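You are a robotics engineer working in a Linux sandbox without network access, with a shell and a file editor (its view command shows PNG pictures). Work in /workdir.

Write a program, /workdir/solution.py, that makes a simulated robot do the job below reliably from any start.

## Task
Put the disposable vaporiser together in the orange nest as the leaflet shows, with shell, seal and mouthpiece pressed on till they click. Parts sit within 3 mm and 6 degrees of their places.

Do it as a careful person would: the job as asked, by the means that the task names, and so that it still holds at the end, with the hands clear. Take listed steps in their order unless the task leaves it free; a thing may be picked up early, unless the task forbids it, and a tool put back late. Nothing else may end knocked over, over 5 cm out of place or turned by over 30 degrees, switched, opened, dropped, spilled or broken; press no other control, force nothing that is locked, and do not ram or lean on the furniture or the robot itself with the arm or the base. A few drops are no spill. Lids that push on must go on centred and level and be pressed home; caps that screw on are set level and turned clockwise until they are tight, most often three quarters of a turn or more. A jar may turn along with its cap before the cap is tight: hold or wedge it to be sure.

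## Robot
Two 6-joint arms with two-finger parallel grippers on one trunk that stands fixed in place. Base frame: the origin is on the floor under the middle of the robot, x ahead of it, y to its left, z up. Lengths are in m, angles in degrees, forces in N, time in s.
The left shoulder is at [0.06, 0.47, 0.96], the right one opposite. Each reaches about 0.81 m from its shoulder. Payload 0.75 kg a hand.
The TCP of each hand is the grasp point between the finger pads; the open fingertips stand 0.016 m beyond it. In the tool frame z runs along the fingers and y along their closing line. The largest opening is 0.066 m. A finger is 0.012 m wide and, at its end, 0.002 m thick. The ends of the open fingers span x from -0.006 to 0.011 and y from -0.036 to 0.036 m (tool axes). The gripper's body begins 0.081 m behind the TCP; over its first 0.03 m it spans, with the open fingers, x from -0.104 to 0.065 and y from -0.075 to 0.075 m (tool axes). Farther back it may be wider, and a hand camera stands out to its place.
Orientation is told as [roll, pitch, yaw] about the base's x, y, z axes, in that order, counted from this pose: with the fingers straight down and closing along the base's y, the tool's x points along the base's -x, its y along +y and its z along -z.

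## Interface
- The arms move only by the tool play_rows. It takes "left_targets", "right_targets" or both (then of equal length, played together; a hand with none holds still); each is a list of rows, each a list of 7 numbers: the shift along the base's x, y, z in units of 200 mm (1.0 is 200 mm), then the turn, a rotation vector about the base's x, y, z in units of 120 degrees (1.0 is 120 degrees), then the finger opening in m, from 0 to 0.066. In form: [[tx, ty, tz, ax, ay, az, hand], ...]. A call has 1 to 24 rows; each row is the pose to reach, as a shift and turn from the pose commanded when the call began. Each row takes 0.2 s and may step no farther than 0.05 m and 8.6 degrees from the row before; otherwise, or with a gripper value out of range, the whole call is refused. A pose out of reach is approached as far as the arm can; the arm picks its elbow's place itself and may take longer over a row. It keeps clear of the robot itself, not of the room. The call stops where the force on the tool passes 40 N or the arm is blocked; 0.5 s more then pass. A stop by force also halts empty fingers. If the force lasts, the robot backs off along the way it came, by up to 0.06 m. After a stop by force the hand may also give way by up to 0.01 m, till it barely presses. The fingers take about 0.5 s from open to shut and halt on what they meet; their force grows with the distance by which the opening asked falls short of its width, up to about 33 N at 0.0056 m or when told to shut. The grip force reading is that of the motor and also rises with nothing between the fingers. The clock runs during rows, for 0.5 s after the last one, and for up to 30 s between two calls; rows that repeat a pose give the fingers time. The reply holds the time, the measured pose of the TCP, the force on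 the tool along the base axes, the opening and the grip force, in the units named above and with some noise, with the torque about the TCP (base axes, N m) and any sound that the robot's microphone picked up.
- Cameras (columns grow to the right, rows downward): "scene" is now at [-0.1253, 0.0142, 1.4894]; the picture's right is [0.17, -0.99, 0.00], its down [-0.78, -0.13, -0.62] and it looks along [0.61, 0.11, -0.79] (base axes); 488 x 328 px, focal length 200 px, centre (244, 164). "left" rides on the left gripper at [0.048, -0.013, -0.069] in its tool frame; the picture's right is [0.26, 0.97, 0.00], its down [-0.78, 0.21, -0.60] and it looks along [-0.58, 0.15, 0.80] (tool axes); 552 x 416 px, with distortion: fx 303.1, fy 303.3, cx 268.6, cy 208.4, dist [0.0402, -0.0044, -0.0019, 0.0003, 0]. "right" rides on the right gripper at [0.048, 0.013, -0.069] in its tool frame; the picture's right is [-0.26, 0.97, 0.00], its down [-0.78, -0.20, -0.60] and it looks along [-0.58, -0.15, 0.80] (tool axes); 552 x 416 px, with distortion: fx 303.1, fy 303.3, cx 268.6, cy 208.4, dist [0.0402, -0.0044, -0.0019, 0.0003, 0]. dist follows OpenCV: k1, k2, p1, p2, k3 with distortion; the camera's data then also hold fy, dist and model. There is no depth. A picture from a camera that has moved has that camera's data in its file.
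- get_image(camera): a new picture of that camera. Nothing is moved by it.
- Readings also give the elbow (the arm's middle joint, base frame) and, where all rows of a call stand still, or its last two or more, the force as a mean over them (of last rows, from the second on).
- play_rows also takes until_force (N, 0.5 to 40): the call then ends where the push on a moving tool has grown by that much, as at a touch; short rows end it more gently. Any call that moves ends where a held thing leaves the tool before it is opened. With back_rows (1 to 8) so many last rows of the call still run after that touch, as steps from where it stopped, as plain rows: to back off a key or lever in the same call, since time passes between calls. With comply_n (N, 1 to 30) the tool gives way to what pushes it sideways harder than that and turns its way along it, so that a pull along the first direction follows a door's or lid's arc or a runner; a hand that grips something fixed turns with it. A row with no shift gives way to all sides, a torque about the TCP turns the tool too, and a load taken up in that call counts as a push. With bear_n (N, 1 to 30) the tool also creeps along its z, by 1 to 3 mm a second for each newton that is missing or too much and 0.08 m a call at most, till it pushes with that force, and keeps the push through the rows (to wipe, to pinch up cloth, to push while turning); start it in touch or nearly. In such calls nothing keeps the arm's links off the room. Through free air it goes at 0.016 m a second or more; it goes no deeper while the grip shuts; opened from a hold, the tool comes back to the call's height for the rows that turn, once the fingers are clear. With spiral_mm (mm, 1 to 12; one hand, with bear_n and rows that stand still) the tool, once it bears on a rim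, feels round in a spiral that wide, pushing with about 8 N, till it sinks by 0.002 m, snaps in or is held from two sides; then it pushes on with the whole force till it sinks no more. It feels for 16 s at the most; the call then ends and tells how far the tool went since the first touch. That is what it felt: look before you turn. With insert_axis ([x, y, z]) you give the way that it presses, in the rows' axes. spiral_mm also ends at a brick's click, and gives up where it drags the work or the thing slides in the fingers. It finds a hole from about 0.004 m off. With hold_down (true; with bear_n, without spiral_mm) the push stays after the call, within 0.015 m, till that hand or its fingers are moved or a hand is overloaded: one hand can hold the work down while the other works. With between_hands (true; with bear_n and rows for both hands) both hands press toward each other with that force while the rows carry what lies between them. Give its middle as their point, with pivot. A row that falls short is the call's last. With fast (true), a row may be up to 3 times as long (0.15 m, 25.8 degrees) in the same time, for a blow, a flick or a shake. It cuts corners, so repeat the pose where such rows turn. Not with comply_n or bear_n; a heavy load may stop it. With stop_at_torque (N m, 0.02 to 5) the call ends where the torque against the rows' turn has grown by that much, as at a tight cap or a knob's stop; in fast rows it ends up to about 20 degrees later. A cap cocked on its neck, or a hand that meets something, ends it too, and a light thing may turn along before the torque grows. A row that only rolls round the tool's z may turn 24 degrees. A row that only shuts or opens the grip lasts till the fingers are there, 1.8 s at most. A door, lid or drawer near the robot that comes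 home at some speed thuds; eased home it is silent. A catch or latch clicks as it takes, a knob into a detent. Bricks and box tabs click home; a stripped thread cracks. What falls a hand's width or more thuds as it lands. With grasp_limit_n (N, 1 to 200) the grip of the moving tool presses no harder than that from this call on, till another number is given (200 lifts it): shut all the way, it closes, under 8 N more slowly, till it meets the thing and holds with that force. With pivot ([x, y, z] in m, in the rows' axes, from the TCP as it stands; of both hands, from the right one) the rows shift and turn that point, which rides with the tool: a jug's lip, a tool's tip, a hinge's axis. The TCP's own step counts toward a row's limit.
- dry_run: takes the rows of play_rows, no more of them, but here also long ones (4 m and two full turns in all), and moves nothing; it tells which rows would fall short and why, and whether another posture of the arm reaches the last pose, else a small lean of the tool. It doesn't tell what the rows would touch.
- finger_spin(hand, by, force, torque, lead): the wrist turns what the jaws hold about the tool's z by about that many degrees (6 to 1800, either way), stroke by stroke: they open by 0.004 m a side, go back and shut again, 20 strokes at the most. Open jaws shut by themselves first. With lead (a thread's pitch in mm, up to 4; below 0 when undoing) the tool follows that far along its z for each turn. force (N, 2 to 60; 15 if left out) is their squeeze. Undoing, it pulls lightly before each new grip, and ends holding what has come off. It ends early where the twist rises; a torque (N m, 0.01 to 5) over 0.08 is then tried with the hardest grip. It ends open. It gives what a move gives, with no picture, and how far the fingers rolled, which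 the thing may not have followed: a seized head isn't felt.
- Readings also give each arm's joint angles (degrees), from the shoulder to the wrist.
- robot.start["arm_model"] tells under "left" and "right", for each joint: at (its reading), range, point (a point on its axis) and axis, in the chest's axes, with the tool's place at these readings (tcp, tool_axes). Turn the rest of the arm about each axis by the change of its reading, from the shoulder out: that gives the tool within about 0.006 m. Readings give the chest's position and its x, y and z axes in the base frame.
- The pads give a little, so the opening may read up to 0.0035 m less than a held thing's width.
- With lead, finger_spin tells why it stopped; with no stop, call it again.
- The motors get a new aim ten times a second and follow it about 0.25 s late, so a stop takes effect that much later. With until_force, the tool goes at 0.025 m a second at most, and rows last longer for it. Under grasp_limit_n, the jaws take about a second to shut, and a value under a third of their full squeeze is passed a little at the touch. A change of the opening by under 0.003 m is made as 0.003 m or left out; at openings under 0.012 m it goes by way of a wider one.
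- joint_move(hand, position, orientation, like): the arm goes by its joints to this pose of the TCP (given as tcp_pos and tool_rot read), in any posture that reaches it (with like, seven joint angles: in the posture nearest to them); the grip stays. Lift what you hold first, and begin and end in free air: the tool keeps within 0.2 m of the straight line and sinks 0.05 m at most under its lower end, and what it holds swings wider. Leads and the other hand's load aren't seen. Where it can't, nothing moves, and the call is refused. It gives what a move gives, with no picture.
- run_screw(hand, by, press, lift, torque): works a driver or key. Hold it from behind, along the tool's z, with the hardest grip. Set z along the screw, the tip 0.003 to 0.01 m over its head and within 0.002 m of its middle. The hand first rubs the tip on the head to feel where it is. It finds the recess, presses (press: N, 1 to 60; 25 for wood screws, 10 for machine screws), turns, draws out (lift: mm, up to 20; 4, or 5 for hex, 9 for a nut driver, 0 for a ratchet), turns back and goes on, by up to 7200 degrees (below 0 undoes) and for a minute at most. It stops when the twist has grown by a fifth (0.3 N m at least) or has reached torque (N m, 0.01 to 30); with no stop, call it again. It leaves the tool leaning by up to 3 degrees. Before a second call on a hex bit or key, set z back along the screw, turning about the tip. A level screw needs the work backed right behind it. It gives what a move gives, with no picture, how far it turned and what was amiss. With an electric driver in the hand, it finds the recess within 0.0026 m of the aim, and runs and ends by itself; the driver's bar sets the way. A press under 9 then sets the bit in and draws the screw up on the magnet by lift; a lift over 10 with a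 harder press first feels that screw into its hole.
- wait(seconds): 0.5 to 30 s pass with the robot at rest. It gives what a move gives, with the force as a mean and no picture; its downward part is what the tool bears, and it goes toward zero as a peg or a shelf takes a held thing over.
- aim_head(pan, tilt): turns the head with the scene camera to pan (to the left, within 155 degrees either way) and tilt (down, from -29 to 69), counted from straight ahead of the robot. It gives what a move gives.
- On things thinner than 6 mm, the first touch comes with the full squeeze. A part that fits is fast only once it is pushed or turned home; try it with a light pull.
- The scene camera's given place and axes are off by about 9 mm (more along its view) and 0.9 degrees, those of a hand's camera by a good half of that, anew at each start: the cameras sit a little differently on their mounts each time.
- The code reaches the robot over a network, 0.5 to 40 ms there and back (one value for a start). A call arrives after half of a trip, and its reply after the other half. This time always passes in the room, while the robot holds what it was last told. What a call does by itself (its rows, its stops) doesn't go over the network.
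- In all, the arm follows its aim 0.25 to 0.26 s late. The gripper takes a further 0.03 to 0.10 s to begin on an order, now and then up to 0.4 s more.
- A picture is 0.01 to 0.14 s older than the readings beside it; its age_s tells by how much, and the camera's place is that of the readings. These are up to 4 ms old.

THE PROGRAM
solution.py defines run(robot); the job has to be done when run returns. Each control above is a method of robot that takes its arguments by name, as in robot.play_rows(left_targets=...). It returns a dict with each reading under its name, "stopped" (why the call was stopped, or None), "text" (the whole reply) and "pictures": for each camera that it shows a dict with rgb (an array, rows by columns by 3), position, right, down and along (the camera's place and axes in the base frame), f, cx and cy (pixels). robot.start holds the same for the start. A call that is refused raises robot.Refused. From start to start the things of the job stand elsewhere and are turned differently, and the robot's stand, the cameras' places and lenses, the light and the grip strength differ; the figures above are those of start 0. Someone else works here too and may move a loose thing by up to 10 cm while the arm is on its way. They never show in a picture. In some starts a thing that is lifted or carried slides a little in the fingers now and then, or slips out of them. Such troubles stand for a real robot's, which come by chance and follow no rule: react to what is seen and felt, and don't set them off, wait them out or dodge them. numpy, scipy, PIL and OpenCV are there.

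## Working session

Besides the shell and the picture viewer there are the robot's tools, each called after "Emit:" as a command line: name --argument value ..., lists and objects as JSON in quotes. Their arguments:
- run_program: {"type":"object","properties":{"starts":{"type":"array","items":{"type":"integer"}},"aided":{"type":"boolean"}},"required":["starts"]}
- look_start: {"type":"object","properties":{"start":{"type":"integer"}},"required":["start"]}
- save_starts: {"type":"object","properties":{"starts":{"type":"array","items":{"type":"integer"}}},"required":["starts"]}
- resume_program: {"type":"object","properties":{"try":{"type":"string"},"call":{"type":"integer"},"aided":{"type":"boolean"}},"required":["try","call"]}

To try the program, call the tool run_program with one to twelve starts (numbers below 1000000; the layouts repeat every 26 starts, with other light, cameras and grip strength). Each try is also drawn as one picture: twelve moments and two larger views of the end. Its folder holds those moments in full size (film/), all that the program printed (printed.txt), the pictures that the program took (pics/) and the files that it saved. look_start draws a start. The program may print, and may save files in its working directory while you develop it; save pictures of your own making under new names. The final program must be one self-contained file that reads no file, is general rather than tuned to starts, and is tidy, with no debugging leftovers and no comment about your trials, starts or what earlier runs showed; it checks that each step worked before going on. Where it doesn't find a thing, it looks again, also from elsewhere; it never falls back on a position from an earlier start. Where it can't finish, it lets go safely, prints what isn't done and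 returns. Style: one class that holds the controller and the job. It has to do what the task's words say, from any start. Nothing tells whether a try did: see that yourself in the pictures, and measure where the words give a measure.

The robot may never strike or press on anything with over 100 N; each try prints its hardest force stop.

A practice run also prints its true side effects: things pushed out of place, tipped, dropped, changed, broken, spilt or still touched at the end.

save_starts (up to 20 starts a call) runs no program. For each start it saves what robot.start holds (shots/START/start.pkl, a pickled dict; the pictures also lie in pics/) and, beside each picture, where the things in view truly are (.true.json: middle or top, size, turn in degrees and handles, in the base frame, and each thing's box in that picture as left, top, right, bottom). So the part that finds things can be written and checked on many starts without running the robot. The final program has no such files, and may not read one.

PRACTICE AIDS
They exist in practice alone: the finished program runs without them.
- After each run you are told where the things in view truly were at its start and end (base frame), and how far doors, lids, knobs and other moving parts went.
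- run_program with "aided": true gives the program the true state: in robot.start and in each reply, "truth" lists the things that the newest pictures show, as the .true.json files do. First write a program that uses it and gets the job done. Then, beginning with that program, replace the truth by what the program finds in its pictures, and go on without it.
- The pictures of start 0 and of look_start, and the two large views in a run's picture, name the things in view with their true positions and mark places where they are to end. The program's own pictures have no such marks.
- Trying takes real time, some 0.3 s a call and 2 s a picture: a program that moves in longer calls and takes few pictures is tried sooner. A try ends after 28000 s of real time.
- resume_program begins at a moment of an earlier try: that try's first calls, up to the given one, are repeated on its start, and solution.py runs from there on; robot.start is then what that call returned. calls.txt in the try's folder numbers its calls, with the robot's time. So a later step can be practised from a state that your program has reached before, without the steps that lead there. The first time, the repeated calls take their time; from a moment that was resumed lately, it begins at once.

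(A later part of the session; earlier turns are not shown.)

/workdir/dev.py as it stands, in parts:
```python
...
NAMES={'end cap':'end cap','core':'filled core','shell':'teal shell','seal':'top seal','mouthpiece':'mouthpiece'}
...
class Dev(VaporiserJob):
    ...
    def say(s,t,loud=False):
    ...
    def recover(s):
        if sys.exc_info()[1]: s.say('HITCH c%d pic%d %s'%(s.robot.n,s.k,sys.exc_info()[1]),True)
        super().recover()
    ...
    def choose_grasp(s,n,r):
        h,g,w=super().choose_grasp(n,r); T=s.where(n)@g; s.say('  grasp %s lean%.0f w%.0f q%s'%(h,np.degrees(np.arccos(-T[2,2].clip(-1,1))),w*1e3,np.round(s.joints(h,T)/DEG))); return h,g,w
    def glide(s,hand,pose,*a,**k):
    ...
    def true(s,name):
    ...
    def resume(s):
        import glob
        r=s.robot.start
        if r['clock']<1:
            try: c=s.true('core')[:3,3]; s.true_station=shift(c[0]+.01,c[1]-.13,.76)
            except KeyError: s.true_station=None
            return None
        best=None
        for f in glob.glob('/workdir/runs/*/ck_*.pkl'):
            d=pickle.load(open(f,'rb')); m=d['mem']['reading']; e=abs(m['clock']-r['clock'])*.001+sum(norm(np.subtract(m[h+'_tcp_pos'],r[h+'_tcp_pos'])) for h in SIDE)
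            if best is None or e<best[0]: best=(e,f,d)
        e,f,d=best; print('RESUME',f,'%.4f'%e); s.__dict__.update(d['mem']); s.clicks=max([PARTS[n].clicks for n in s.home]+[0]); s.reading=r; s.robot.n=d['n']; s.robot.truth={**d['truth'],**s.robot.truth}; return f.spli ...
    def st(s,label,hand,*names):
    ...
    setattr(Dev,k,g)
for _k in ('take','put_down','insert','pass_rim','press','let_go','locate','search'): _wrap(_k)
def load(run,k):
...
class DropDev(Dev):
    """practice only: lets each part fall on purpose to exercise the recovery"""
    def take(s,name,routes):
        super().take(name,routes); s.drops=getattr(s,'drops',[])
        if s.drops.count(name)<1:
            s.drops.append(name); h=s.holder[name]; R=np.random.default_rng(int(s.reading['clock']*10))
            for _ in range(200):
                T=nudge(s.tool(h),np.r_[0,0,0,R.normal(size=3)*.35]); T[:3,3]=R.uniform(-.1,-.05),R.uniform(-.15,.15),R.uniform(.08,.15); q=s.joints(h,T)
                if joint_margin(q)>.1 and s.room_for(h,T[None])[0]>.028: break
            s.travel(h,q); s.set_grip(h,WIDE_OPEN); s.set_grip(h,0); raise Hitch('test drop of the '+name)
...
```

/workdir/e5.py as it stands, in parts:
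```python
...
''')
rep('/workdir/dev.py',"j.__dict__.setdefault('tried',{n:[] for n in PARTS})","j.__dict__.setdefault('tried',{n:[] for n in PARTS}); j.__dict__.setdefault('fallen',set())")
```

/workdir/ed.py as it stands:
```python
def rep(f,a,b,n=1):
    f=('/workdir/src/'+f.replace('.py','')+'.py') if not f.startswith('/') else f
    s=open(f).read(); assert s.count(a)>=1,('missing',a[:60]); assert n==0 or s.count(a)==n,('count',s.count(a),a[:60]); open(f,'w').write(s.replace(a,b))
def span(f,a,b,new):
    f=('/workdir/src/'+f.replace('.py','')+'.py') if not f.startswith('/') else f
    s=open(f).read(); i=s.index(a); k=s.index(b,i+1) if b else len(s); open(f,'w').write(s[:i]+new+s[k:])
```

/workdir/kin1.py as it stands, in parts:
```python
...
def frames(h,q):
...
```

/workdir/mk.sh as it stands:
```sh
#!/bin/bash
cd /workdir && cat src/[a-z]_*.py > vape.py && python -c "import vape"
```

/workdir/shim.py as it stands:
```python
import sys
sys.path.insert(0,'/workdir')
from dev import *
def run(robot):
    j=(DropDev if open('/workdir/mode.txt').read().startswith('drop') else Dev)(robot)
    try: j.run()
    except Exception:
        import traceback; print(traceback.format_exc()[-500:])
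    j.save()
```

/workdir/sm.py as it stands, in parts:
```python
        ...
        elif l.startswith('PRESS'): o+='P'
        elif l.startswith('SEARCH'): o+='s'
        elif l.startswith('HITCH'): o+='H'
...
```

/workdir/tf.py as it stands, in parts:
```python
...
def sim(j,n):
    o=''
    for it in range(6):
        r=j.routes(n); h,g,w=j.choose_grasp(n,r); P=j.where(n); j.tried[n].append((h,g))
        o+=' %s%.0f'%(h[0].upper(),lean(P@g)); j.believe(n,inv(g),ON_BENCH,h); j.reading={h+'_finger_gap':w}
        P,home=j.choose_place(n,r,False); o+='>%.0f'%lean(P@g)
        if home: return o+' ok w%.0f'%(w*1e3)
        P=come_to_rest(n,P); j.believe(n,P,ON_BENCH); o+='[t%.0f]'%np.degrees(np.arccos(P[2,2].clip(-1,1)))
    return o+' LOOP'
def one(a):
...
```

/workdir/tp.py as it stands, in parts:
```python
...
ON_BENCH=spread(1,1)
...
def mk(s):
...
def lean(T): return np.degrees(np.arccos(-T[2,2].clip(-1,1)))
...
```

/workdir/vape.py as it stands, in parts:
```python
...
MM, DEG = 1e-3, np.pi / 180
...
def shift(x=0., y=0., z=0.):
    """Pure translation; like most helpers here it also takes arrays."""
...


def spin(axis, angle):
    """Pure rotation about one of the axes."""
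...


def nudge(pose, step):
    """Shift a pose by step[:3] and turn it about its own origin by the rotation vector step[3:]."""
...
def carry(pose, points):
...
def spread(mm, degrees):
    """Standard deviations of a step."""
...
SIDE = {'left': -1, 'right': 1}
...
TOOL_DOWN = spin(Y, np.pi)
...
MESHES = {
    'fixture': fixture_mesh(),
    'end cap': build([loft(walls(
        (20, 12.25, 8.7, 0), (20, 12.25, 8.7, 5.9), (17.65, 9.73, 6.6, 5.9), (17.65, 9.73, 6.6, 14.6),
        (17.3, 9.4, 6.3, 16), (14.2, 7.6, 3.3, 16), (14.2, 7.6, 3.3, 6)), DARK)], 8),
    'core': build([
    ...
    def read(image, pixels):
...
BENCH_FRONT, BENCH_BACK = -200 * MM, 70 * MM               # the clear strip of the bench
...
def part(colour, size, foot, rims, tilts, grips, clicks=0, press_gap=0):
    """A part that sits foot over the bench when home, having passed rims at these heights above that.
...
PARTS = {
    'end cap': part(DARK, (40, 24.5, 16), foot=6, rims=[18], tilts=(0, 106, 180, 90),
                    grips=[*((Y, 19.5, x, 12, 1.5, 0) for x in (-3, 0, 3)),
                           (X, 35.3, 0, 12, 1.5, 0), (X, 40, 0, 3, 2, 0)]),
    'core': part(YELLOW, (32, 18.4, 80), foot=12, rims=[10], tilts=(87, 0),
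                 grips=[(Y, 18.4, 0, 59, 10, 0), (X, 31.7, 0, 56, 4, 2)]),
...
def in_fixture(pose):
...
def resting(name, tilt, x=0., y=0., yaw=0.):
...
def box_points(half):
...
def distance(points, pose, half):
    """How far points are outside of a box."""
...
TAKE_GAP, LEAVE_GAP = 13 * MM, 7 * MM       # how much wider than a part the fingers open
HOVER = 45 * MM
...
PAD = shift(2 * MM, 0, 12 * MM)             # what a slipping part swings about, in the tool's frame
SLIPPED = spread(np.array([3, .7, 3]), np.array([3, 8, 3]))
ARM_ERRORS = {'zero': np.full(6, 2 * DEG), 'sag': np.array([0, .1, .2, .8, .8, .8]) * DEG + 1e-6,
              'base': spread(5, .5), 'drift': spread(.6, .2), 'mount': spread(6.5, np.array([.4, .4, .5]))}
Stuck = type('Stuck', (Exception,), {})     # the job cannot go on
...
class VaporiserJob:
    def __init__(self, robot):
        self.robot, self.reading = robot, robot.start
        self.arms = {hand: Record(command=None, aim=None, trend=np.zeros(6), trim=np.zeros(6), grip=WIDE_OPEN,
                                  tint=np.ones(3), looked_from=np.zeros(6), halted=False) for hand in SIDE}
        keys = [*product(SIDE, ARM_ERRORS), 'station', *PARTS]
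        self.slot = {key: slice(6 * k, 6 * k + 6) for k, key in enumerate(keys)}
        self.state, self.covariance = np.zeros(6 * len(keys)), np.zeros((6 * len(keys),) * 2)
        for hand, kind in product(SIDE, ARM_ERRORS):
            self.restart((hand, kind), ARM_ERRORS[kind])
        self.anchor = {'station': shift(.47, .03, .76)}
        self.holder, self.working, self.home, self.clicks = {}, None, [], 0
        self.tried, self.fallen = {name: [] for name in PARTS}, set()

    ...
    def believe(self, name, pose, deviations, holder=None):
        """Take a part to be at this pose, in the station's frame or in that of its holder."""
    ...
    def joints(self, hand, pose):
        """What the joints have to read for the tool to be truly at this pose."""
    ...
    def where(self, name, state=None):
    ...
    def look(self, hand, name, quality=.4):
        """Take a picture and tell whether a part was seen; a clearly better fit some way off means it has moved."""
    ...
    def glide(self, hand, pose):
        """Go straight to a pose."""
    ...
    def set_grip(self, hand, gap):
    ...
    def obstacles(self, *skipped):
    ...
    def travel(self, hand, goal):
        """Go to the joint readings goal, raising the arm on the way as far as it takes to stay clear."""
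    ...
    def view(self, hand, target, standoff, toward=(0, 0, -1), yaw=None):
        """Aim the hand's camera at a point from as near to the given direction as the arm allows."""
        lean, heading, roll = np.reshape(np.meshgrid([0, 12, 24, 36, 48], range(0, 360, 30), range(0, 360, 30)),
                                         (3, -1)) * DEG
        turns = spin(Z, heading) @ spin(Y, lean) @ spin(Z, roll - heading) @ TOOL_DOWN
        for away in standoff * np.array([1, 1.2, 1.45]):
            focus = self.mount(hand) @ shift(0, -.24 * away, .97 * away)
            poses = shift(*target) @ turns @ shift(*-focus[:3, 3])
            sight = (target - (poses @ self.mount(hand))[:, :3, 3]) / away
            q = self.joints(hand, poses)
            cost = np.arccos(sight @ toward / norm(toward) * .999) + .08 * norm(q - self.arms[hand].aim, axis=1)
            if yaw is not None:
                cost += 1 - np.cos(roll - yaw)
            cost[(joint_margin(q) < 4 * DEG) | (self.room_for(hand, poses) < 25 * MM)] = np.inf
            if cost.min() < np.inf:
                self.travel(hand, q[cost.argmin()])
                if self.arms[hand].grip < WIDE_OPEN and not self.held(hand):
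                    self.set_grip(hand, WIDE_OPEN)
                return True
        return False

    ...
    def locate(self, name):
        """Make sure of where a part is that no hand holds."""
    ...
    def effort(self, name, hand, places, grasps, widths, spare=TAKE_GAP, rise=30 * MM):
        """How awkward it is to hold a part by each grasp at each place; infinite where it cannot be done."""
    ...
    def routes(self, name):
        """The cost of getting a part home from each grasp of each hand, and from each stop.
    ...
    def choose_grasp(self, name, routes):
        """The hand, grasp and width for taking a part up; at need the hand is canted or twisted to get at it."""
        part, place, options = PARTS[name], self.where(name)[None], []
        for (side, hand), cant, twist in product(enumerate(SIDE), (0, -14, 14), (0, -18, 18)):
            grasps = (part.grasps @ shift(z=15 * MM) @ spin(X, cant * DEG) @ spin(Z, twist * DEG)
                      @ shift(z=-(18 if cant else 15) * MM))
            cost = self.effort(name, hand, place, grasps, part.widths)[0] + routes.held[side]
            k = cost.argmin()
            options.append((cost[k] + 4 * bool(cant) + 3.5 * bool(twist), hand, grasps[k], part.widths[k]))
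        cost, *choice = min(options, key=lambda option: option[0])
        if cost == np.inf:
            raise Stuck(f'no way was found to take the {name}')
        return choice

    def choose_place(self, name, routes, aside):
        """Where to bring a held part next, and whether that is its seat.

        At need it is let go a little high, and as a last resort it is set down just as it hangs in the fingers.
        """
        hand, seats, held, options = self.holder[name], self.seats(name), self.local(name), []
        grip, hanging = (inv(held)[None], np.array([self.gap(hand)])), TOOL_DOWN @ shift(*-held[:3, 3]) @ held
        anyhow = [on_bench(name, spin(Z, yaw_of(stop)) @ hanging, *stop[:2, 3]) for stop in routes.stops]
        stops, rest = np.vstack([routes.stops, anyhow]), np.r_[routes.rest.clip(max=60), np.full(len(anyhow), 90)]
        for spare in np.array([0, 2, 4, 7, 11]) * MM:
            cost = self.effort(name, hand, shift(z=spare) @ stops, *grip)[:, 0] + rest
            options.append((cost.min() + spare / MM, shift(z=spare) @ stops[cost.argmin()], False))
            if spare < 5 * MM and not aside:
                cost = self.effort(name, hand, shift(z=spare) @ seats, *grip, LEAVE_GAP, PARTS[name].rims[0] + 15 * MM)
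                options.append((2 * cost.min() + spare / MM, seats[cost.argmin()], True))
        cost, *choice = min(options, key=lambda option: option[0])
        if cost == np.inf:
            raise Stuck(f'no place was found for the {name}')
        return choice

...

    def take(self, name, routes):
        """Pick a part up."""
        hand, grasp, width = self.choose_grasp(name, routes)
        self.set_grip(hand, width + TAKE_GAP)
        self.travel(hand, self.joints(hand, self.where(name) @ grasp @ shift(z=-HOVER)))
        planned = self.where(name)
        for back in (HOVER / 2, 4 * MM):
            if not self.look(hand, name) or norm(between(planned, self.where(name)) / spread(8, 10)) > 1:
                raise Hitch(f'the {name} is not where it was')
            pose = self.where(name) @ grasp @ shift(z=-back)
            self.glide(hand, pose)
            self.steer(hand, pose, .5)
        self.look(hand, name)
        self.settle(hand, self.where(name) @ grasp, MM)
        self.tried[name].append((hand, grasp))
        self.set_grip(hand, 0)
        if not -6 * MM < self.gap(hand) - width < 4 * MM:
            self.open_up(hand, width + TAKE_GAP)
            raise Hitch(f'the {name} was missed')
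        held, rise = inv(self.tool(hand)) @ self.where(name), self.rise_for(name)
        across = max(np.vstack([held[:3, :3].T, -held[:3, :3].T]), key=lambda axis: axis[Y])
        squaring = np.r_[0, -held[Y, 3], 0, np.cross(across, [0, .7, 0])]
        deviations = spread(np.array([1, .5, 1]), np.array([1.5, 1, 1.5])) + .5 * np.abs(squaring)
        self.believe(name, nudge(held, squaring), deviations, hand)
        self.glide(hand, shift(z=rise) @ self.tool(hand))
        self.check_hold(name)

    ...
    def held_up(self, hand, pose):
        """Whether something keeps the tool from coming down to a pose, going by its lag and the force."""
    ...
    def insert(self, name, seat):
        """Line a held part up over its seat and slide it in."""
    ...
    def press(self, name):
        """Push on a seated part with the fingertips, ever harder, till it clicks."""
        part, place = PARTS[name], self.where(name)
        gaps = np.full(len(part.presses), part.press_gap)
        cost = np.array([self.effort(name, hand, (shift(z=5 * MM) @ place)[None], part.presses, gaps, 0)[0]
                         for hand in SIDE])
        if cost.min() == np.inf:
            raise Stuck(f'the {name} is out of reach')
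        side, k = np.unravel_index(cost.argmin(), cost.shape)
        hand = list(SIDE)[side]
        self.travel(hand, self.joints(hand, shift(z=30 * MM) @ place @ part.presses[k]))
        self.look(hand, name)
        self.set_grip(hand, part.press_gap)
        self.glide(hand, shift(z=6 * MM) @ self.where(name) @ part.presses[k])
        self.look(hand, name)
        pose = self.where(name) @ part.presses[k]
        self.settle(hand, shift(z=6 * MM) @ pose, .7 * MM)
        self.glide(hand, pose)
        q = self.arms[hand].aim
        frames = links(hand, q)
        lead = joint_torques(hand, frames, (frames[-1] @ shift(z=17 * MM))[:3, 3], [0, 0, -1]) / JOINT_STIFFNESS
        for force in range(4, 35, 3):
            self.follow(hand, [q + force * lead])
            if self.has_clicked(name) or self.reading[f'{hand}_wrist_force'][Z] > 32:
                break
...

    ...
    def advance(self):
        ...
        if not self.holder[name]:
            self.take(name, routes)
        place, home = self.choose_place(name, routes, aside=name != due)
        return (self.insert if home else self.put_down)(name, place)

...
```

View /workdir/v/a.png

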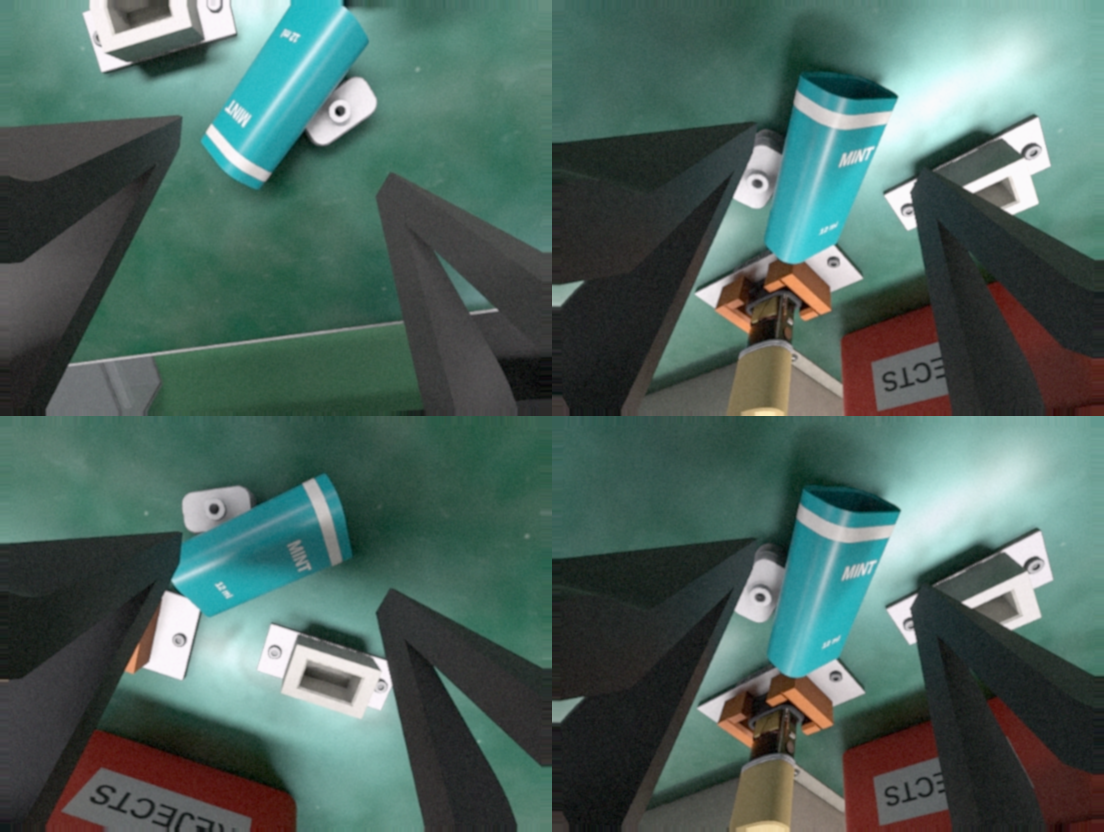

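```bash
cd /workdir; cat > /tmp/e3.py <<'EOF'
import sys; sys.path.insert(0,'/workdir')
from ed import *
rep('e_job',"""        lean, heading, roll = np.reshape(np.meshgrid([0, 12, 24, 36, 48], range(0, 360, 30), range(0, 360, 30)),
                                         (3, -1)) * DEG
        turns = spin(Z, heading) @ spin(Y, lean) @ spin(Z, roll - heading) @ TOOL_DOWN
""","")
rep('e_job',"shift(*target) @ turns @","shift(*target) @ ATTITUDES @")
rep('e_job',"np.cos(roll - yaw)","np.cos(ROLLS - yaw)")
rep('e_job',"""ARM_ERRORS = {""","""LEANS, HEADINGS, ROLLS = np.reshape(np.meshgrid(range(0, 60, 12), range(0, 360, 30), range(0, 360, 30)), (3, -1)) * DEG
ATTITUDES = spin(Z, HEADINGS) @ spin(Y, LEANS) @ spin(Z, ROLLS - HEADINGS) @ TOOL_DOWN
ARM_ERRORS = {""")
rep('e_job',"self.tried, self.fallen = {name: [] for name in PARTS}, set()","self.tried, self.misses, self.fallen = {name: [] for name in PARTS}, 0, set()")
rep('g_plan','''"""The hand, grasp and width for taking a part up; at need the hand is canted or twisted to get at it."""''',
 '''"""The hand, grasp and width for taking a part up, if any; at need the hand is canted or twisted."""''')
rep('g_plan',"""        if cost == np.inf:
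            raise Stuck(f'no way was found to take the {name}')
        return choice
""","""        return choice if cost < np.inf else None

    def choose_touch(self, name, places, touches, gap):
        \"\"\"The hand, and one of the touches, with which the fingertips can follow a part through these places.\"\"\"
        gaps = np.full(len(touches), gap)
        cost = np.array([self.effort(name, hand, shift(z=5 * MM) @ places, touches, gaps, 0).sum(0) for hand in SIDE])
        if cost.min() == np.inf:
            raise Stuck(f'the {name} is out of reach')
        side, k = np.unravel_index(cost.argmin(), cost.shape)
        return list(SIDE)[side], touches[k]
""")
span('h_work',"    def take(self","        self.set_grip(hand, width + TAKE_GAP)",'''    def drag(self, name):
        """Draw a part that cannot be taken into the open, with the shut fingertips bearing lightly on its top."""
        place = self.where(name)
        if in_fixture(place):
            raise Stuck(f'the {name} could not be taken')
        heading, length = np.meshgrid(np.arange(0, 360, 15) * DEG, np.arange(5, 50, 10) * MM)
        ways = shift(length * np.cos(heading), length * np.sin(heading))
        points = carry(ways @ place, box_points(PARTS[name].half))
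        room = np.min([points[..., X] - BENCH_FRONT, *(distance(points, *block) for block in self.obstacles(name))], 0)
        way = ways[-1, np.tanh(room.min(2) / (20 * MM)).sum(0).argmax()]
        top = shift(*place[:2, 3], carry(place, MESHES[name].corners)[:, Z].max())
        hand, touch = self.choose_touch(name, np.array([top, way @ top]), ATTITUDES @ inv(FINGERTIPS), 0)
        self.travel(hand, self.joints(hand, shift(z=30 * MM) @ top @ touch))
        self.set_grip(hand, 0)
        for height in np.arange(18, -13, -3) * MM:
            pose = shift(z=height) @ top @ touch
            self.glide(hand, pose)
            if self.held_up(hand, pose):
                break
        self.glide(hand, way @ pose)
        self.glide(hand, shift(z=30 * MM) @ way @ pose)
        self.believe(name, way @ place, spread(10, 10))
        self.fallen.add(name)
        self.misses = 0

    def take(self, name, hand, grasp, width):
        """Pick a part up."""
        self.misses += 1
        if self.misses > 1:
            self.tried[name].append((hand, grasp))
''')
rep('h_work',"""        self.believe(name, nudge(held, squaring), deviations, hand)
""","""        self.believe(name, nudge(held, squaring), deviations, hand)
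        self.misses = 0
""")
span('h_work',"        gaps = np.full(len(part.presses)","        self.look(hand, name)\n        self.set_grip(hand, part.press_gap)","""        hand, touch = self.choose_touch(name, place[None], part.presses, part.press_gap)
        self.travel(hand, self.joints(hand, shift(z=30 * MM) @ place @ touch))
""")
rep('h_work',"part.presses[k]","touch",0)
rep('h_work',"(frames[-1] @ shift(z=17 * MM))","(frames[-1] @ FINGERTIPS)")
rep('e_job',"SLIPPED = ","FINGERTIPS = shift(3.5 * MM, 0, 17.5 * MM)\nSLIPPED = ")
rep('h_work',"""            self.take(name, routes)
""","""            choice = self.choose_grasp(name, routes)
            if not choice or self.misses > 2 and not in_fixture(self.where(name)):
                return self.drag(name)
            self.take(name, *choice)
""")
D='/workdir/dev.py'
rep(D,"h,g,w=super().choose_grasp(n,r); T=","c=super().choose_grasp(n,r)\n        if not c: return s.say('  NO GRASP',True)\n        h,g,w=c; T=")
rep(D,"'press','let_go'","'press','drag','let_go'")
rep(D,"def take(s,name,routes):\n        super().take(name,routes)","def take(s,name,*a):\n        super().take(name,*a)")
rep(D,"        if sys.exc_info()[1]: s.say('HITCH c%d pic%d %s'%(s.robot.n,s.k,sys.exc_info()[1]),True)","        if sys.exc_info()[1]: s.nh=getattr(s,'nh',0)+1; s.say('HITCH c%d pic%d %s'%(s.robot.n,s.k,sys.exc_info()[1]),s.nh<10)")
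open(D,'a').write('''
class DragDev(Dev):
    """practice only: drags each loose part once"""
    def choose_grasp(s,n,r):
        s.dr=getattr(s,'dr',[])
        if n not in s.dr and not in_fixture(s.where(n)): s.dr.append(n); return None
        return super().choose_grasp(n,r)
    def drag(s,n):
        a=s.where(n)[:3,3]; super().drag(n); b=s.where(n)[:3,3]; s.locate(n); t=s.robot.truth[NAMES[n]]
        s.say('DRAGGED %s from %s aim %s true %s tilt%.0f'%(n,np.round(a*1e3),np.round((b-a)*1e3),np.round((np.array(t['centre'])-s.true_station[:3,3]-a)*1e3),t['tilt']),True)
''')
rep('/workdir/shim.py',"(DropDev if open('/workdir/mode.txt').read().startswith('drop') else Dev)","{'drop':DropDev,'drag':DragDev,'dev':Dev}[open('/workdir/mode.txt').read().strip()]")
rep('/workdir/sm.py',"        elif l.startswith('SEARCH')","        elif l.startswith('DRAG '): o+='G'\n        elif l.startswith('SEARCH')")
EOF
python /tmp/e3.py; ./mk.sh; awk 'length>120' vape.py; cp shim.py solution.py; echo drag > mode.txt; grep -n "CK" runs/028_start13/log.txt; python -c "import vape"
```

```text
47:CK endcap call 74 clock 205
108:CK core call 127 clock 326
127:CK endcap call 143 clock 357
131:CK core call 147 clock 368
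173:CK shell call 186 clock 454
194:CK core call 211 clock 530
198:CK shell call 217 clock 549
```

Emit:
run_program --starts '[1,10]' --aided true

```text
start 1: the program ran to its end; ended at 980 s after 456 calls; force stops 0; side effects: none; picture: runs/029_start1/film.png
truly, at the start (base frame, m): end cap middle [0.451, 0.314, 0.768], turned -175.0 degrees; filled core middle [0.42, 0.21, 0.806], turned -90.0 degrees; teal shell middle [0.346, 0.04, 0.772], turned 106.0 degrees; top seal middle [0.453, -0.033, 0.771], turned -63.0 degrees; mouthpiece middle [0.396, -0.235, 0.771], turned -121.0 degrees; reject bin middle [0.61, 0.15, 0.802], turned -90.0 degrees; top right parts cabinet drawer middle [0.725, 0.324, 0.929], slid to 0.0 (shut 0.0, open 0.125); belt start key middle [0.54, -0.022, 0.825], slid to -0.0 (shut 0.0, open 0.005); belt stop key middle [0.54, -0.085, 0.825], slid to -0.0 (shut 0.0, open 0.005); counter zero key middle [0.54, -0.148, 0.825], slid to -0.0 (shut 0.0, open 0.005); emergency stop middle [0.533, -0.225, 0.843], slid to -0.0 (shut 0.0, open 0.009); middle right parts cabinet drawer middle [0.725, 0.324, 0.858], slid to 0.0 (shut 0.0, open 0.125); top third parts cabinet drawer middle [0.725, 0.421, 0.929], slid to 0.0 (shut 0.0, open 0.125); main switch of the belt middle [0.648, -0.022, 0.825], turned to 90.0 degrees (shut 0.0, open 90.0); middle third parts cabinet drawer middle [0.725, 0.421, 0.858], slid to 0.0 (shut 0.0, open 0.125); bottom right parts cabinet drawer middle [0.725, 0.324, 0.788], slid to 0.0 (shut 0.0, open 0.125)
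truly, at the end (base frame, m): end cap middle [0.43, 0.08, 0.774], turned 90.0 degrees; teal shell middle [0.43, 0.08, 0.811], turned 90.0 degrees; mouthpiece middle [0.43, 0.08, 0.868], turned 90.0 degrees; test key middle [0.519, -0.397, 0.81], slid to -0.0 (shut 0.0, open 0.005); tester power switch middle [0.573, -0.397, 0.81], turned to 90.0 degrees (shut 0.0, open 90.0); emergency stop middle [0.533, -0.225, 0.843], slid to -0.0 (shut 0.0, open 0.009); top third parts cabinet drawer middle [0.725, 0.421, 0.929], slid to 0.0 (shut 0.0, open 0.125); call lamp switch middle [0.648, -0.25, 0.825], turned to 0.0 degrees (shut 0.0, open 90.0)
truly, parts that move: top right parts cabinet drawer slides from 0 (shut) to 125 (open) mm: 0 at the start, 0 to 0 on the way, 0 at the end; belt start key slides from 0 (shut) to 5 (open) mm: -0 at the start, -0 to -0 on the way, -0 at the end; belt stop key slides from 0 (shut) to 5 (open) mm: -0 at the start, -0 to -0 on the way, -0 at the end; counter zero key slides from 0 (shut) to 5 (open) mm: -0 at the start, -0 to -0 on the way, -0 at the end; emergency stop slides from 0 (shut) to 9 (open) mm: -0 at the start, -0 to -0 on the way, -0 at the end; middle right parts cabinet drawer slides from 0 (shut) to 125 (open) mm: 0 at the start, 0 to 0 on the way, 0 at the end; top third parts cabinet drawer slides from 0 (shut) to 125 (open) mm: 0 at the start, 0 to 0 on the way, 0 at the end; main switch of the belt turns from 0 (shut) to 90 (open) degrees: 90 at the start, 90 to 90 on the way, 90 at the end
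DRAGGED end cap from [ 21. 234.   8.] aim [ 0. 45.  0.] true [ 4. 41. -0.] tilt0
DRAGGED shell from [-84. -40.  13.] aim [-39. -22.   0.] true [-2. -2. -1.] tilt90
DRAGGED seal from [  23. -113.   11.] aim [-39. -23.   0.] true [ 0. -0.  0.] tilt0
DRAGGED mouthpiece from [ -34. -315.   11.] aim [-45.   0.   0.] true [-0.  1.  0.] tilt113
The vaporiser is put together.

start 10: the program ran to its end; ended at 991 s after 448 calls; force stops 0; side effects: none; picture: runs/029_start10/film.png
truly, at the start (base frame, m): end cap middle [0.237, 0.029, 0.768], turned 117.0 degrees; filled core middle [0.42, 0.11, 0.806], turned -90.0 degrees; teal shell middle [0.37, -0.074, 0.776], turned -94.0 degrees; top seal middle [0.329, -0.01, 0.771], turned -139.0 degrees; mouthpiece middle [0.474, -0.017, 0.772], turned 65.0 degrees; belt stop key middle [0.54, -0.185, 0.825], slid to -0.0 (shut 0.0, open 0.005); counter zero key middle [0.54, -0.248, 0.825], slid to -0.0 (shut 0.0, open 0.005); belt start key middle [0.54, -0.122, 0.825], slid to -0.0 (shut 0.0, open 0.005); emergency stop middle [0.533, -0.325, 0.843], slid to -0.0 (shut 0.0, open 0.009); belt speed dial middle [0.648, -0.198, 0.825], turned to 70.0 degrees (shut 0.0, open 140.0); main switch of the belt middle [0.648, -0.122, 0.825], turned to 90.0 degrees (shut 0.0, open 90.0); bench lamp switch middle [0.648, -0.274, 0.825], turned to 90.0 degrees (shut 0.0, open 90.0); call lamp switch middle [0.648, -0.35, 0.825], turned to 0.0 degrees (shut 0.0, open 90.0); reject bin middle [0.61, 0.05, 0.802], turned -90.0 degrees; tester power switch middle [0.573, -0.497, 0.81], turned to 90.0 degrees (shut 0.0, open 90.0)
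truly, at the end (base frame, m): teal shell middle [0.43, -0.02, 0.811], turned 90.0 degrees; mouthpiece middle [0.43, -0.02, 0.868], turned 90.0 degrees; emergency stop middle [0.533, -0.325, 0.843], slid to -0.0 (shut 0.0, open 0.009); test key middle [0.519, -0.497, 0.81], slid to -0.0 (shut 0.0, open 0.005); counter zero key middle [0.54, -0.248, 0.825], slid to -0.0 (shut 0.0, open 0.005); tester power switch middle [0.573, -0.497, 0.81], turned to 90.0 degrees (shut 0.0, open 90.0); call lamp switch middle [0.648, -0.35, 0.825], turned to 0.0 degrees (shut 0.0, open 90.0); bench lamp switch middle [0.648, -0.274, 0.825], turned to 90.0 degrees (shut 0.0, open 90.0); top second parts cabinet drawer middle [0.725, 0.418, 0.929], slid to 0.0 (shut 0.0, open 0.125)
truly, parts that move: belt stop key slides from 0 (shut) to 5 (open) mm: -0 at the start, -0 to -0 on the way, -0 at the end; counter zero key slides from 0 (shut) to 5 (open) mm: -0 at the start, -0 to -0 on the way, -0 at the end; belt start key slides from 0 (shut) to 5 (open) mm: -0 at the start, -0 to -0 on the way, -0 at the end; emergency stop slides from 0 (shut) to 9 (open) mm: -0 at the start, -0 to -0 on the way, -0 at the end; belt speed dial turns from 0 (shut) to 140 (open) degrees: 70 at the start, 70 to 70 on the way, 70 at the end; main switch of the belt turns from 0 (shut) to 90 (open) degrees: 90 at the start, 90 to 90 on the way, 90 at the end; bench lamp switch turns from 0 (shut) to 90 (open) degrees: 90 at the start, 90 to 90 on the way, 90 at the end; call lamp switch turns from 0 (shut) to 90 (open) degrees: 0 at the start, 0 to 0 on the way, 0 at the end
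DRAGGED mouthpiece from [44.  4.  9.] aim [ 32. -32.   0.] true [0. 0. 3.] tilt114
HITCH c117 pic32 the mouthpiece has slid in the fingers
DRAGGED end cap from [-193.   50.    8.] aim [45.  0.  0.] true [41.  3. -0.] tilt0
DRAGGED shell from [-60. -54.  16.] aim [-43. -12.   0.] true [ 0.  0. -0.] tilt95
DRAGGED seal from [-101.   10.   11.] aim [-12.  43.   0.] true [ 0. -1.  0.] tilt0
The vaporiser is put together.
```

```bash
cd /workdir; cat > /tmp/e4.py <<'EOF'
import sys; sys.path.insert(0,'/workdir')
from ed import *
span('g_plan',"    def choose_touch(","    def choose_place(",'''    def choose_push(self, name):
        """The hand and the two tool poses between which its shut fingertips best sweep a loose part into the open."""
        place, heading = self.where(name), np.arange(0, 360, 15) * DEG
        corners, ahead = carry(place, box_points(PARTS[name].half)), spin(Z, heading)[:, :3, X]
        swept = corners + np.multiply.outer(np.arange(15, 50, 10) * MM, ahead)[:, :, None]
        room = np.min([swept[..., X] - BENCH_FRONT, *(distance(swept, *b) for b in self.obstacles(name))], (0, 3))
        behind = ((place[:3, 3] - corners) @ ahead.T).max(0) + 12 * MM
        starts = shift(*(place[:2, 3] - behind[:, None] * ahead[:, :2]).T, 6 * MM)
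        ends = shift(*55 * MM * ahead.T) @ starts
        touches = ATTITUDES @ inv(FINGERTIPS), np.zeros(len(ATTITUDES)), 0
        gain = np.where(room.min(0) > 0, 5 * np.tanh(room / (20 * MM)).sum(0), -np.inf)
        cost = np.array([self.effort(None, hand, starts, *touches) + self.effort(name, hand, ends, *touches)
                         for hand in SIDE]) - gain[:, None]
        if in_fixture(place) or cost.min() == np.inf:
            raise Stuck(f'no way was found to take the {name}')
        side, way, k = np.unravel_index(cost.argmin(), cost.shape)
        return list(SIDE)[side], starts[way] @ touches[0][k], ends[way] @ touches[0][k]

''')
span('h_work',"    def drag(","    def take(",'''    def push_free(self, name):
        """Push a part that cannot be taken to another place."""
        hand, start, end = self.choose_push(name)
        self.misses = 0
        self.fallen.add(name)
        self.set_grip(hand, 0)
        self.travel(hand, self.joints(hand, start @ shift(z=-HOVER)))
        for pose in (start, end, end @ shift(z=-HOVER)):
            self.glide(hand, pose)

''')
rep('h_work',"return self.drag(name)","return self.push_free(name)")
rep('h_work',"""        hand, touch = self.choose_touch(name, place[None], part.presses, part.press_gap)
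""","""        gaps = np.full(len(part.presses), part.press_gap)
        cost = np.array([self.effort(name, hand, (shift(z=5 * MM) @ place)[None], part.presses, gaps, 0)[0]
                         for hand in SIDE])
        if cost.min() == np.inf:
            raise Stuck(f'the {name} is out of reach')
        side, k = np.unravel_index(cost.argmin(), cost.shape)
        hand, touch = list(SIDE)[side], part.presses[k]
""")
D='/workdir/dev.py'
rep(D,"'press','drag','let_go'","'press','push_free','let_go'")
rep(D,"def drag(s,n):\n        a=s.where(n)[:3,3]; super().drag(n); b=s.where(n)[:3,3];","def push_free(s,n):\n        a=s.where(n)[:3,3]; _,A,B=s.choose_push(n); super().push_free(n); b=a+(B-A)[:3,3];")
rep('/workdir/sm.py',"'DRAG '","'PUSH_FREE'")
rep('/workdir/tf.py',"h,g,w=j.choose_grasp(n,r); P=j.where(n);","""c=j.choose_grasp(n,r)
        if not c:
            h,A,B=j.choose_push(n); d=(B-A)[:3,3]; j.believe(n,shift(*d*.7)@j.where(n),ON_BENCH); j.fallen.add(n); o+=' PUSH%s l%.0f'%(np.round(d[:2]*1e3),lean(A)); continue
        h,g,w=c; P=j.where(n);""")
EOF
python /tmp/e4.py; ./mk.sh; awk 'length>120' vape.py; export OMP_NUM_THREADS=1 OPENBLAS_NUM_THREADS=1; python - <<'EOF'
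from tf import *
for x,y,yaw in [(35,-200,90),(35,-200,0),(42,-150,80),(52,60,0),(44,130,0),(-175,0,90),(50,-90,45),(45,-250,0)]:
    j=mk(4)
    for m in ('end cap','core'): j.believe(m,PARTS[m].seat,ON_BENCH); j.home.append(m)
    P=resting('shell',90,x*MM,y*MM,yaw*DEG); j.believe('shell',P,ON_BENCH); t=time.time()
    room=min(distance(carry(P,box_points(PARTS['shell'].half)),*b).min() for b in j.obstacles('shell'))
    try: o=sim(j,'shell')
    except Stuck as e: o=str(e)
    print(x,y,yaw,'room%.0f'%(room*1e3),o,'%.0fs'%(time.time()-t))
print(one((800,'shell',180)))
EOF
```

```text
35 -200 90 room-8  R10>10[t90] L50>40 ok w40 5s
35 -200 0 room11  PUSH[-14.  53.] l12 R14>14[t90] L40>50 ok w40 11s
42 -150 80 room-18  R20>20[t90] L40>50 ok w40 5s
52 60 0 room7 no way was found to take the shell 15s
44 130 0 room19  L30>30[t90] L50>40 ok w40 3s
-175 0 90 room25  L40>50 ok w40 2s
50 -90 45 room-25  L10>10[t90] L50>40 ok w40 5s
45 -250 0 room1  PUSH[-14.  53.] l24 PUSH[-14.  53.] l12 R14>14[t90] L40>50 ok w40 17s
seed800 s1 shell t180 at [-157.  -13.] yaw-68: PUSH[27. 48.] l12 PUSH[14. 53.] l12 PUSH[14. 53.] l12 PUSH[14. 53.] l12 L51>42[t90] L40>50 ok w40 36s
```

```bash
cd /workdir; export OMP_NUM_THREADS=1 OPENBLAS_NUM_THREADS=1; python - <<'EOF'
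from tf import *
j=mk(4)
for m in ('end cap','core'): j.believe(m,PARTS[m].seat,ON_BENCH); j.home.append(m)
P=resting('shell',90,52*MM,60*MM,0); j.believe('shell',P,ON_BENCH); name='shell'; self=j
for it in range(3):
    print(j.where(name)[:3,3]*1e3, j.choose_grasp(name,j.routes(name)) is not None)
    place, heading = self.where(name), np.arange(0, 360, 15) * DEG
    corners, ahead = carry(place, box_points(PARTS[name].half)), spin(Z, heading)[:, :3, X]
    swept = corners + np.multiply.outer(np.arange(15, 50, 10) * MM, ahead)[:, :, None]
    room = np.min([swept[..., X] - BENCH_FRONT, *(distance(swept, *b) for b in self.obstacles(name))], (0, 3))
    behind = ((place[:3, 3] - corners) @ ahead.T).max(0) + 12 * MM
    starts = shift(*(place[:2, 3] - behind[:, None] * ahead[:, :2]).T, 6 * MM)
    ends = shift(*55 * MM * ahead.T) @ starts
    touches = ATTITUDES @ inv(FINGERTIPS), np.zeros(len(ATTITUDES)), 0
    print(np.round(room.min(0)*1e3))
    print(np.round(self.effort(None,'left',starts,*touches).min(1),1)); print(np.round(self.effort(name,'left',ends,*touches).min(1),1))
    try: h,A,B=j.choose_push(name)
    except Stuck: break
    j.believe(name,shift(*(B-A)[:3,3]*.7)@j.where(name),ON_BENCH)
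EOF
```

```text
[52.  60.  12.4] False
[-25. -25. -25. -18.  -8.   2.   7.   1.  -0.  -4. -11.  -3.  -1.  -6.  -8.  -6.  -2.  -0.   7.   2.  -8. -18. -25. -25.]
[0.9 inf inf inf inf inf inf inf inf inf inf inf inf inf inf inf inf 1.6 1.  0.4 0.6 0.5 0.3 0.3]
[inf 2.7 0.5 0.8 0.8 0.8 0.8 0.8 0.8 0.8 0.6 0.3 0.5 0.5 0.6 0.8 0.8 0.8 0.8 0.8 0.8 0.8 0.5 2.7]
[52.  21.5 12.4] False
[-25. -25. -25. -18.  -8.   2.   7.  -0.  -2.  -6.  -8.  -7.  -3.  -6.  -8.  -6.  -3.  -0.  -3.  -1.  -8. -18. -25. -25.]
[inf inf inf inf inf 3.5 inf inf inf inf inf inf inf inf inf inf inf 2.9 0.9 0.4 0.5 0.8 inf inf]
[inf inf inf inf inf inf inf inf inf inf 2.6 2.9 inf 6.1 inf inf inf inf inf inf inf inf inf inf]
```

Emit:
run_program --starts '[1]' --aided true

```text
start 1: the program ran to its end; ended at 952 s after 409 calls; force stops 0; side effects: none; picture: runs/030_start1/film.png
truly, at the start (base frame, m): end cap middle [0.451, 0.314, 0.768], turned -175.0 degrees; filled core middle [0.42, 0.21, 0.806], turned -90.0 degrees; teal shell middle [0.346, 0.04, 0.772], turned 106.0 degrees; top seal middle [0.453, -0.033, 0.771], turned -63.0 degrees; mouthpiece middle [0.396, -0.235, 0.771], turned -121.0 degrees; reject bin middle [0.61, 0.15, 0.802], turned -90.0 degrees; top right parts cabinet drawer middle [0.725, 0.324, 0.929], slid to 0.0 (shut 0.0, open 0.125); belt start key middle [0.54, -0.022, 0.825], slid to -0.0 (shut 0.0, open 0.005); belt stop key middle [0.54, -0.085, 0.825], slid to -0.0 (shut 0.0, open 0.005); counter zero key middle [0.54, -0.148, 0.825], slid to -0.0 (shut 0.0, open 0.005); emergency stop middle [0.533, -0.225, 0.843], slid to -0.0 (shut 0.0, open 0.009); middle right parts cabinet drawer middle [0.725, 0.324, 0.858], slid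 to 0.0 (shut 0.0, open 0.125); top third parts cabinet drawer middle [0.725, 0.421, 0.929], slid to 0.0 (shut 0.0, open 0.125); main switch of the belt middle [0.648, -0.022, 0.825], turned to 90.0 degrees (shut 0.0, open 90.0); middle third parts cabinet drawer middle [0.725, 0.421, 0.858], slid to 0.0 (shut 0.0, open 0.125); bottom right parts cabinet drawer middle [0.725, 0.324, 0.788], slid to 0.0 (shut 0.0, open 0.125)
truly, at the end (base frame, m): end cap middle [0.43, 0.08, 0.774], turned 90.0 degrees; teal shell middle [0.43, 0.08, 0.811], turned 90.0 degrees; mouthpiece middle [0.43, 0.08, 0.868], turned 90.0 degrees; test key middle [0.519, -0.397, 0.81], slid to -0.0 (shut 0.0, open 0.005); tester power switch middle [0.573, -0.397, 0.81], turned to 90.0 degrees (shut 0.0, open 90.0); emergency stop middle [0.533, -0.225, 0.843], slid to -0.0 (shut 0.0, open 0.009); top third parts cabinet drawer middle [0.725, 0.421, 0.929], slid to 0.0 (shut 0.0, open 0.125); call lamp switch middle [0.648, -0.25, 0.825], turned to 0.0 degrees (shut 0.0, open 90.0)
truly, parts that move: top right parts cabinet drawer slides from 0 (shut) to 125 (open) mm: 0 at the start, 0 to 0 on the way, 0 at the end; belt start key slides from 0 (shut) to 5 (open) mm: -0 at the start, -0 to -0 on the way, -0 at the end; belt stop key slides from 0 (shut) to 5 (open) mm: -0 at the start, -0 to -0 on the way, -0 at the end; counter zero key slides from 0 (shut) to 5 (open) mm: -0 at the start, -0 to -0 on the way, -0 at the end; emergency stop slides from 0 (shut) to 9 (open) mm: -0 at the start, -0 to -0 on the way, -0 at the end; middle right parts cabinet drawer slides from 0 (shut) to 125 (open) mm: 0 at the start, 0 to 0 on the way, 0 at the end; top third parts cabinet drawer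 slides from 0 (shut) to 125 (open) mm: 0 at the start, 0 to 0 on the way, 0 at the end; main switch of the belt turns from 0 (shut) to 90 (open) degrees: 90 at the start, 90 to 90 on the way, 90 at the end
DRAGGED end cap from [ 20. 233.   8.] aim [14. 53.  0.] true [ 6. 40. -0.] tilt0
DRAGGED shell from [-84. -40.  13.] aim [-28. -48.   0.] true [ -7. -30.   0.] tilt90
DRAGGED seal from [  23. -113.   11.] aim [-28. -48.   0.] true [-30. -29.   0.] tilt0
DRAGGED mouthpiece from [ -32. -314.   11.] aim [-39.  39.   0.] true [-32.  28.   0.] tilt113
The vaporiser is put together.
```

```bash
cd /workdir; echo dev > mode.txt; sed -i "s/s.__dict__.update(d\['mem'\]); s.clicks/s.__dict__.update(d['mem']); s.__dict__.setdefault('misses',0); s.clicks/" dev.py; grep -c misses dev.py
```

```text
1
```

Emit:
resume_program --try "028_start13" --call 217 --aided true

```text
start 13: the program ran to its end; ended at 957 s after 208 calls; force stops 0; side effects: none; picture: runs/031_start13/film.png
truly, at the start (base frame, m): end cap middle [0.301, 0.201, 0.768], turned -85.0 degrees; filled core middle [0.42, 0.26, 0.806], turned -90.0 degrees; teal shell middle [0.421, 0.01, 0.772], turned -130.0 degrees; top seal middle [0.356, 0.181, 0.771], turned 113.0 degrees; mouthpiece middle [0.351, -0.093, 0.771], turned -109.0 degrees; top right parts cabinet drawer middle [0.725, 0.374, 0.929], slid to 0.0 (shut 0.0, open 0.125); reject bin middle [0.61, 0.2, 0.802], turned -90.0 degrees; top third parts cabinet drawer middle [0.725, 0.471, 0.929], slid to 0.0 (shut 0.0, open 0.125); middle right parts cabinet drawer middle [0.725, 0.374, 0.858], slid to 0.0 (shut 0.0, open 0.125); belt stop key middle [0.54, -0.035, 0.825], slid to -0.0 (shut 0.0, open 0.005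); belt start key middle [0.54, 0.028, 0.825], slid to -0.0 (shut 0.0, open 0.005); middle third parts cabinet drawer middle [0.725, 0.471, 0.858], slid to 0.0 (shut 0.0, open 0.125); counter zero key middle [0.54, -0.098, 0.825], slid to -0.0 (shut 0.0, open 0.005); bottom right parts cabinet drawer middle [0.725, 0.374, 0.788], slid to 0.0 (shut 0.0, open 0.125); emergency stop middle [0.533, -0.175, 0.843], slid to -0.0 (shut 0.0, open 0.009); top second parts cabinet drawer middle [0.725, 0.569, 0.929], slid to 0.0 (shut 0.0, open 0.125)
truly, at the end (base frame, m): end cap middle [0.43, 0.13, 0.774], turned 90.0 degrees; teal shell middle [0.43, 0.13, 0.811], turned 90.0 degrees; mouthpiece middle [0.43, 0.13, 0.868], turned 90.0 degrees; test key middle [0.519, -0.347, 0.81], slid to -0.0 (shut 0.0, open 0.005); tester power switch middle [0.573, -0.347, 0.81], turned to 90.0 degrees (shut 0.0, open 90.0); emergency stop middle [0.533, -0.175, 0.843], slid to -0.0 (shut 0.0, open 0.009); top right parts cabinet drawer middle [0.725, 0.374, 0.929], slid to 0.0 (shut 0.0, open 0.125); top third parts cabinet drawer middle [0.725, 0.471, 0.929], slid to 0.0 (shut 0.0, open 0.125)
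truly, parts that move: top right parts cabinet drawer slides from 0 (shut) to 125 (open) mm: 0 at the start, 0 to 0 on the way, 0 at the end; top third parts cabinet drawer slides from 0 (shut) to 125 (open) mm: 0 at the start, 0 to 0 on the way, 0 at the end; middle right parts cabinet drawer slides from 0 (shut) to 125 (open) mm: 0 at the start, 0 to 0 on the way, 0 at the end; belt stop key slides from 0 (shut) to 5 (open) mm: -0 at the start, -0 to -0 on the way, -0 at the end; belt start key slides from 0 (shut) to 5 (open) mm: -0 at the start, -0 to -0 on the way, -0 at the end; middle third parts cabinet drawer slides from 0 (shut) to 125 (open) mm: 0 at the start, 0 to 0 on the way, 0 at the end; counter zero key slides from 0 (shut) to 5 (open) mm: -0 at the start, -0 to -0 on the way, -0 at the end; bottom right parts cabinet drawer slides from 0 (shut) to 125 (open) mm: 0 at the start, 0 to 0 on the way, 0 at the end
RESUME /workdir/runs/028_start13/ck_shell.pkl 0.0007
HITCH c223 pic60 the shell is not where it was
HITCH c229 pic62 the shell is not where it was
HITCH c235 pic64 the shell is not where it was
The vaporiser is put together.
```

```bash
cd /workdir; ls v | head -50; cat start0/pics/000_scene.json | head -c 600; python - <<'EOF'
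import json,glob
d=json.load(open(sorted(glob.glob('shots/0/pics/*scene*.true.json')+glob.glob('shots/0/*scene*.true.json'))[0]))
L=d if isinstance(d,list) else d.get('things')
for t in L:
    if t['name'] in('end cap','teal shell','filled core','top seal','mouthpiece') or 'leaf' in t['name'] or 'nest' in t['name']: print(t)
print([t['name'] for t in L])
EOF
```

```text
a.png
b.png
bs.pkl
bs2.pkl
dark.pkl
ev.pkl
{"position": [-0.1253, 0.0142, 1.4894], "right": [0.171, -0.9853, 0.0], "down": [-0.7767, -0.1348, -0.6152], "along": [0.6062, 0.1052, -0.7883], "f": 199.8, "cx": 244.0, "cy": 164.0, "age_s": 0.021}{'name': 'end cap', 'centre': [0.358, 0.033, 0.768], 'size': [0.04, 0.025, 0.016], 'yaw': -46.0, 'tilt': 0, 'foot_top_z': [0.76, 0.776], 'box': [255, 175, 264, 183]}
{'name': 'filled core', 'centre': [0.52, 0.26, 0.806], 'size': [0.032, 0.018, 0.08], 'yaw': -90.0, 'tilt': 0, 'foot_top_z': [0.766, 0.846], 'box': [213, 133, 220, 144]}
{'name': 'teal shell', 'centre': [0.44, 0.055, 0.772], 'size': [0.04, 0.025, 0.078], 'yaw': 126.0, 'tilt': 90, 'foot_top_z': [0.76, 0.785], 'box': [249, 154, 265, 172]}
{'name': 'top seal', 'centre': [0.426, 0.169, 0.771], 'size': [0.035, 0.02, 0.021], 'yaw': 45.0, 'tilt': 0, 'foot_top_z': [0.76, 0.781], 'box': [228, 158, 235, 166]}
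{'name': 'mouthpiece', 'centre': [0.544, -0.092, 0.771], 'size': [0.04, 0.025, 0.036], 'yaw': -144.0, 'tilt': 113, 'foot_top_z': [0.752, 0.789], 'box': [286, 145, 296, 154]}
['end cap', 'filled core', 'teal shell', 'top seal', 'mouthpiece', 'emergency stop', 'counter zero key', 'belt stop key', 'belt start key']
```

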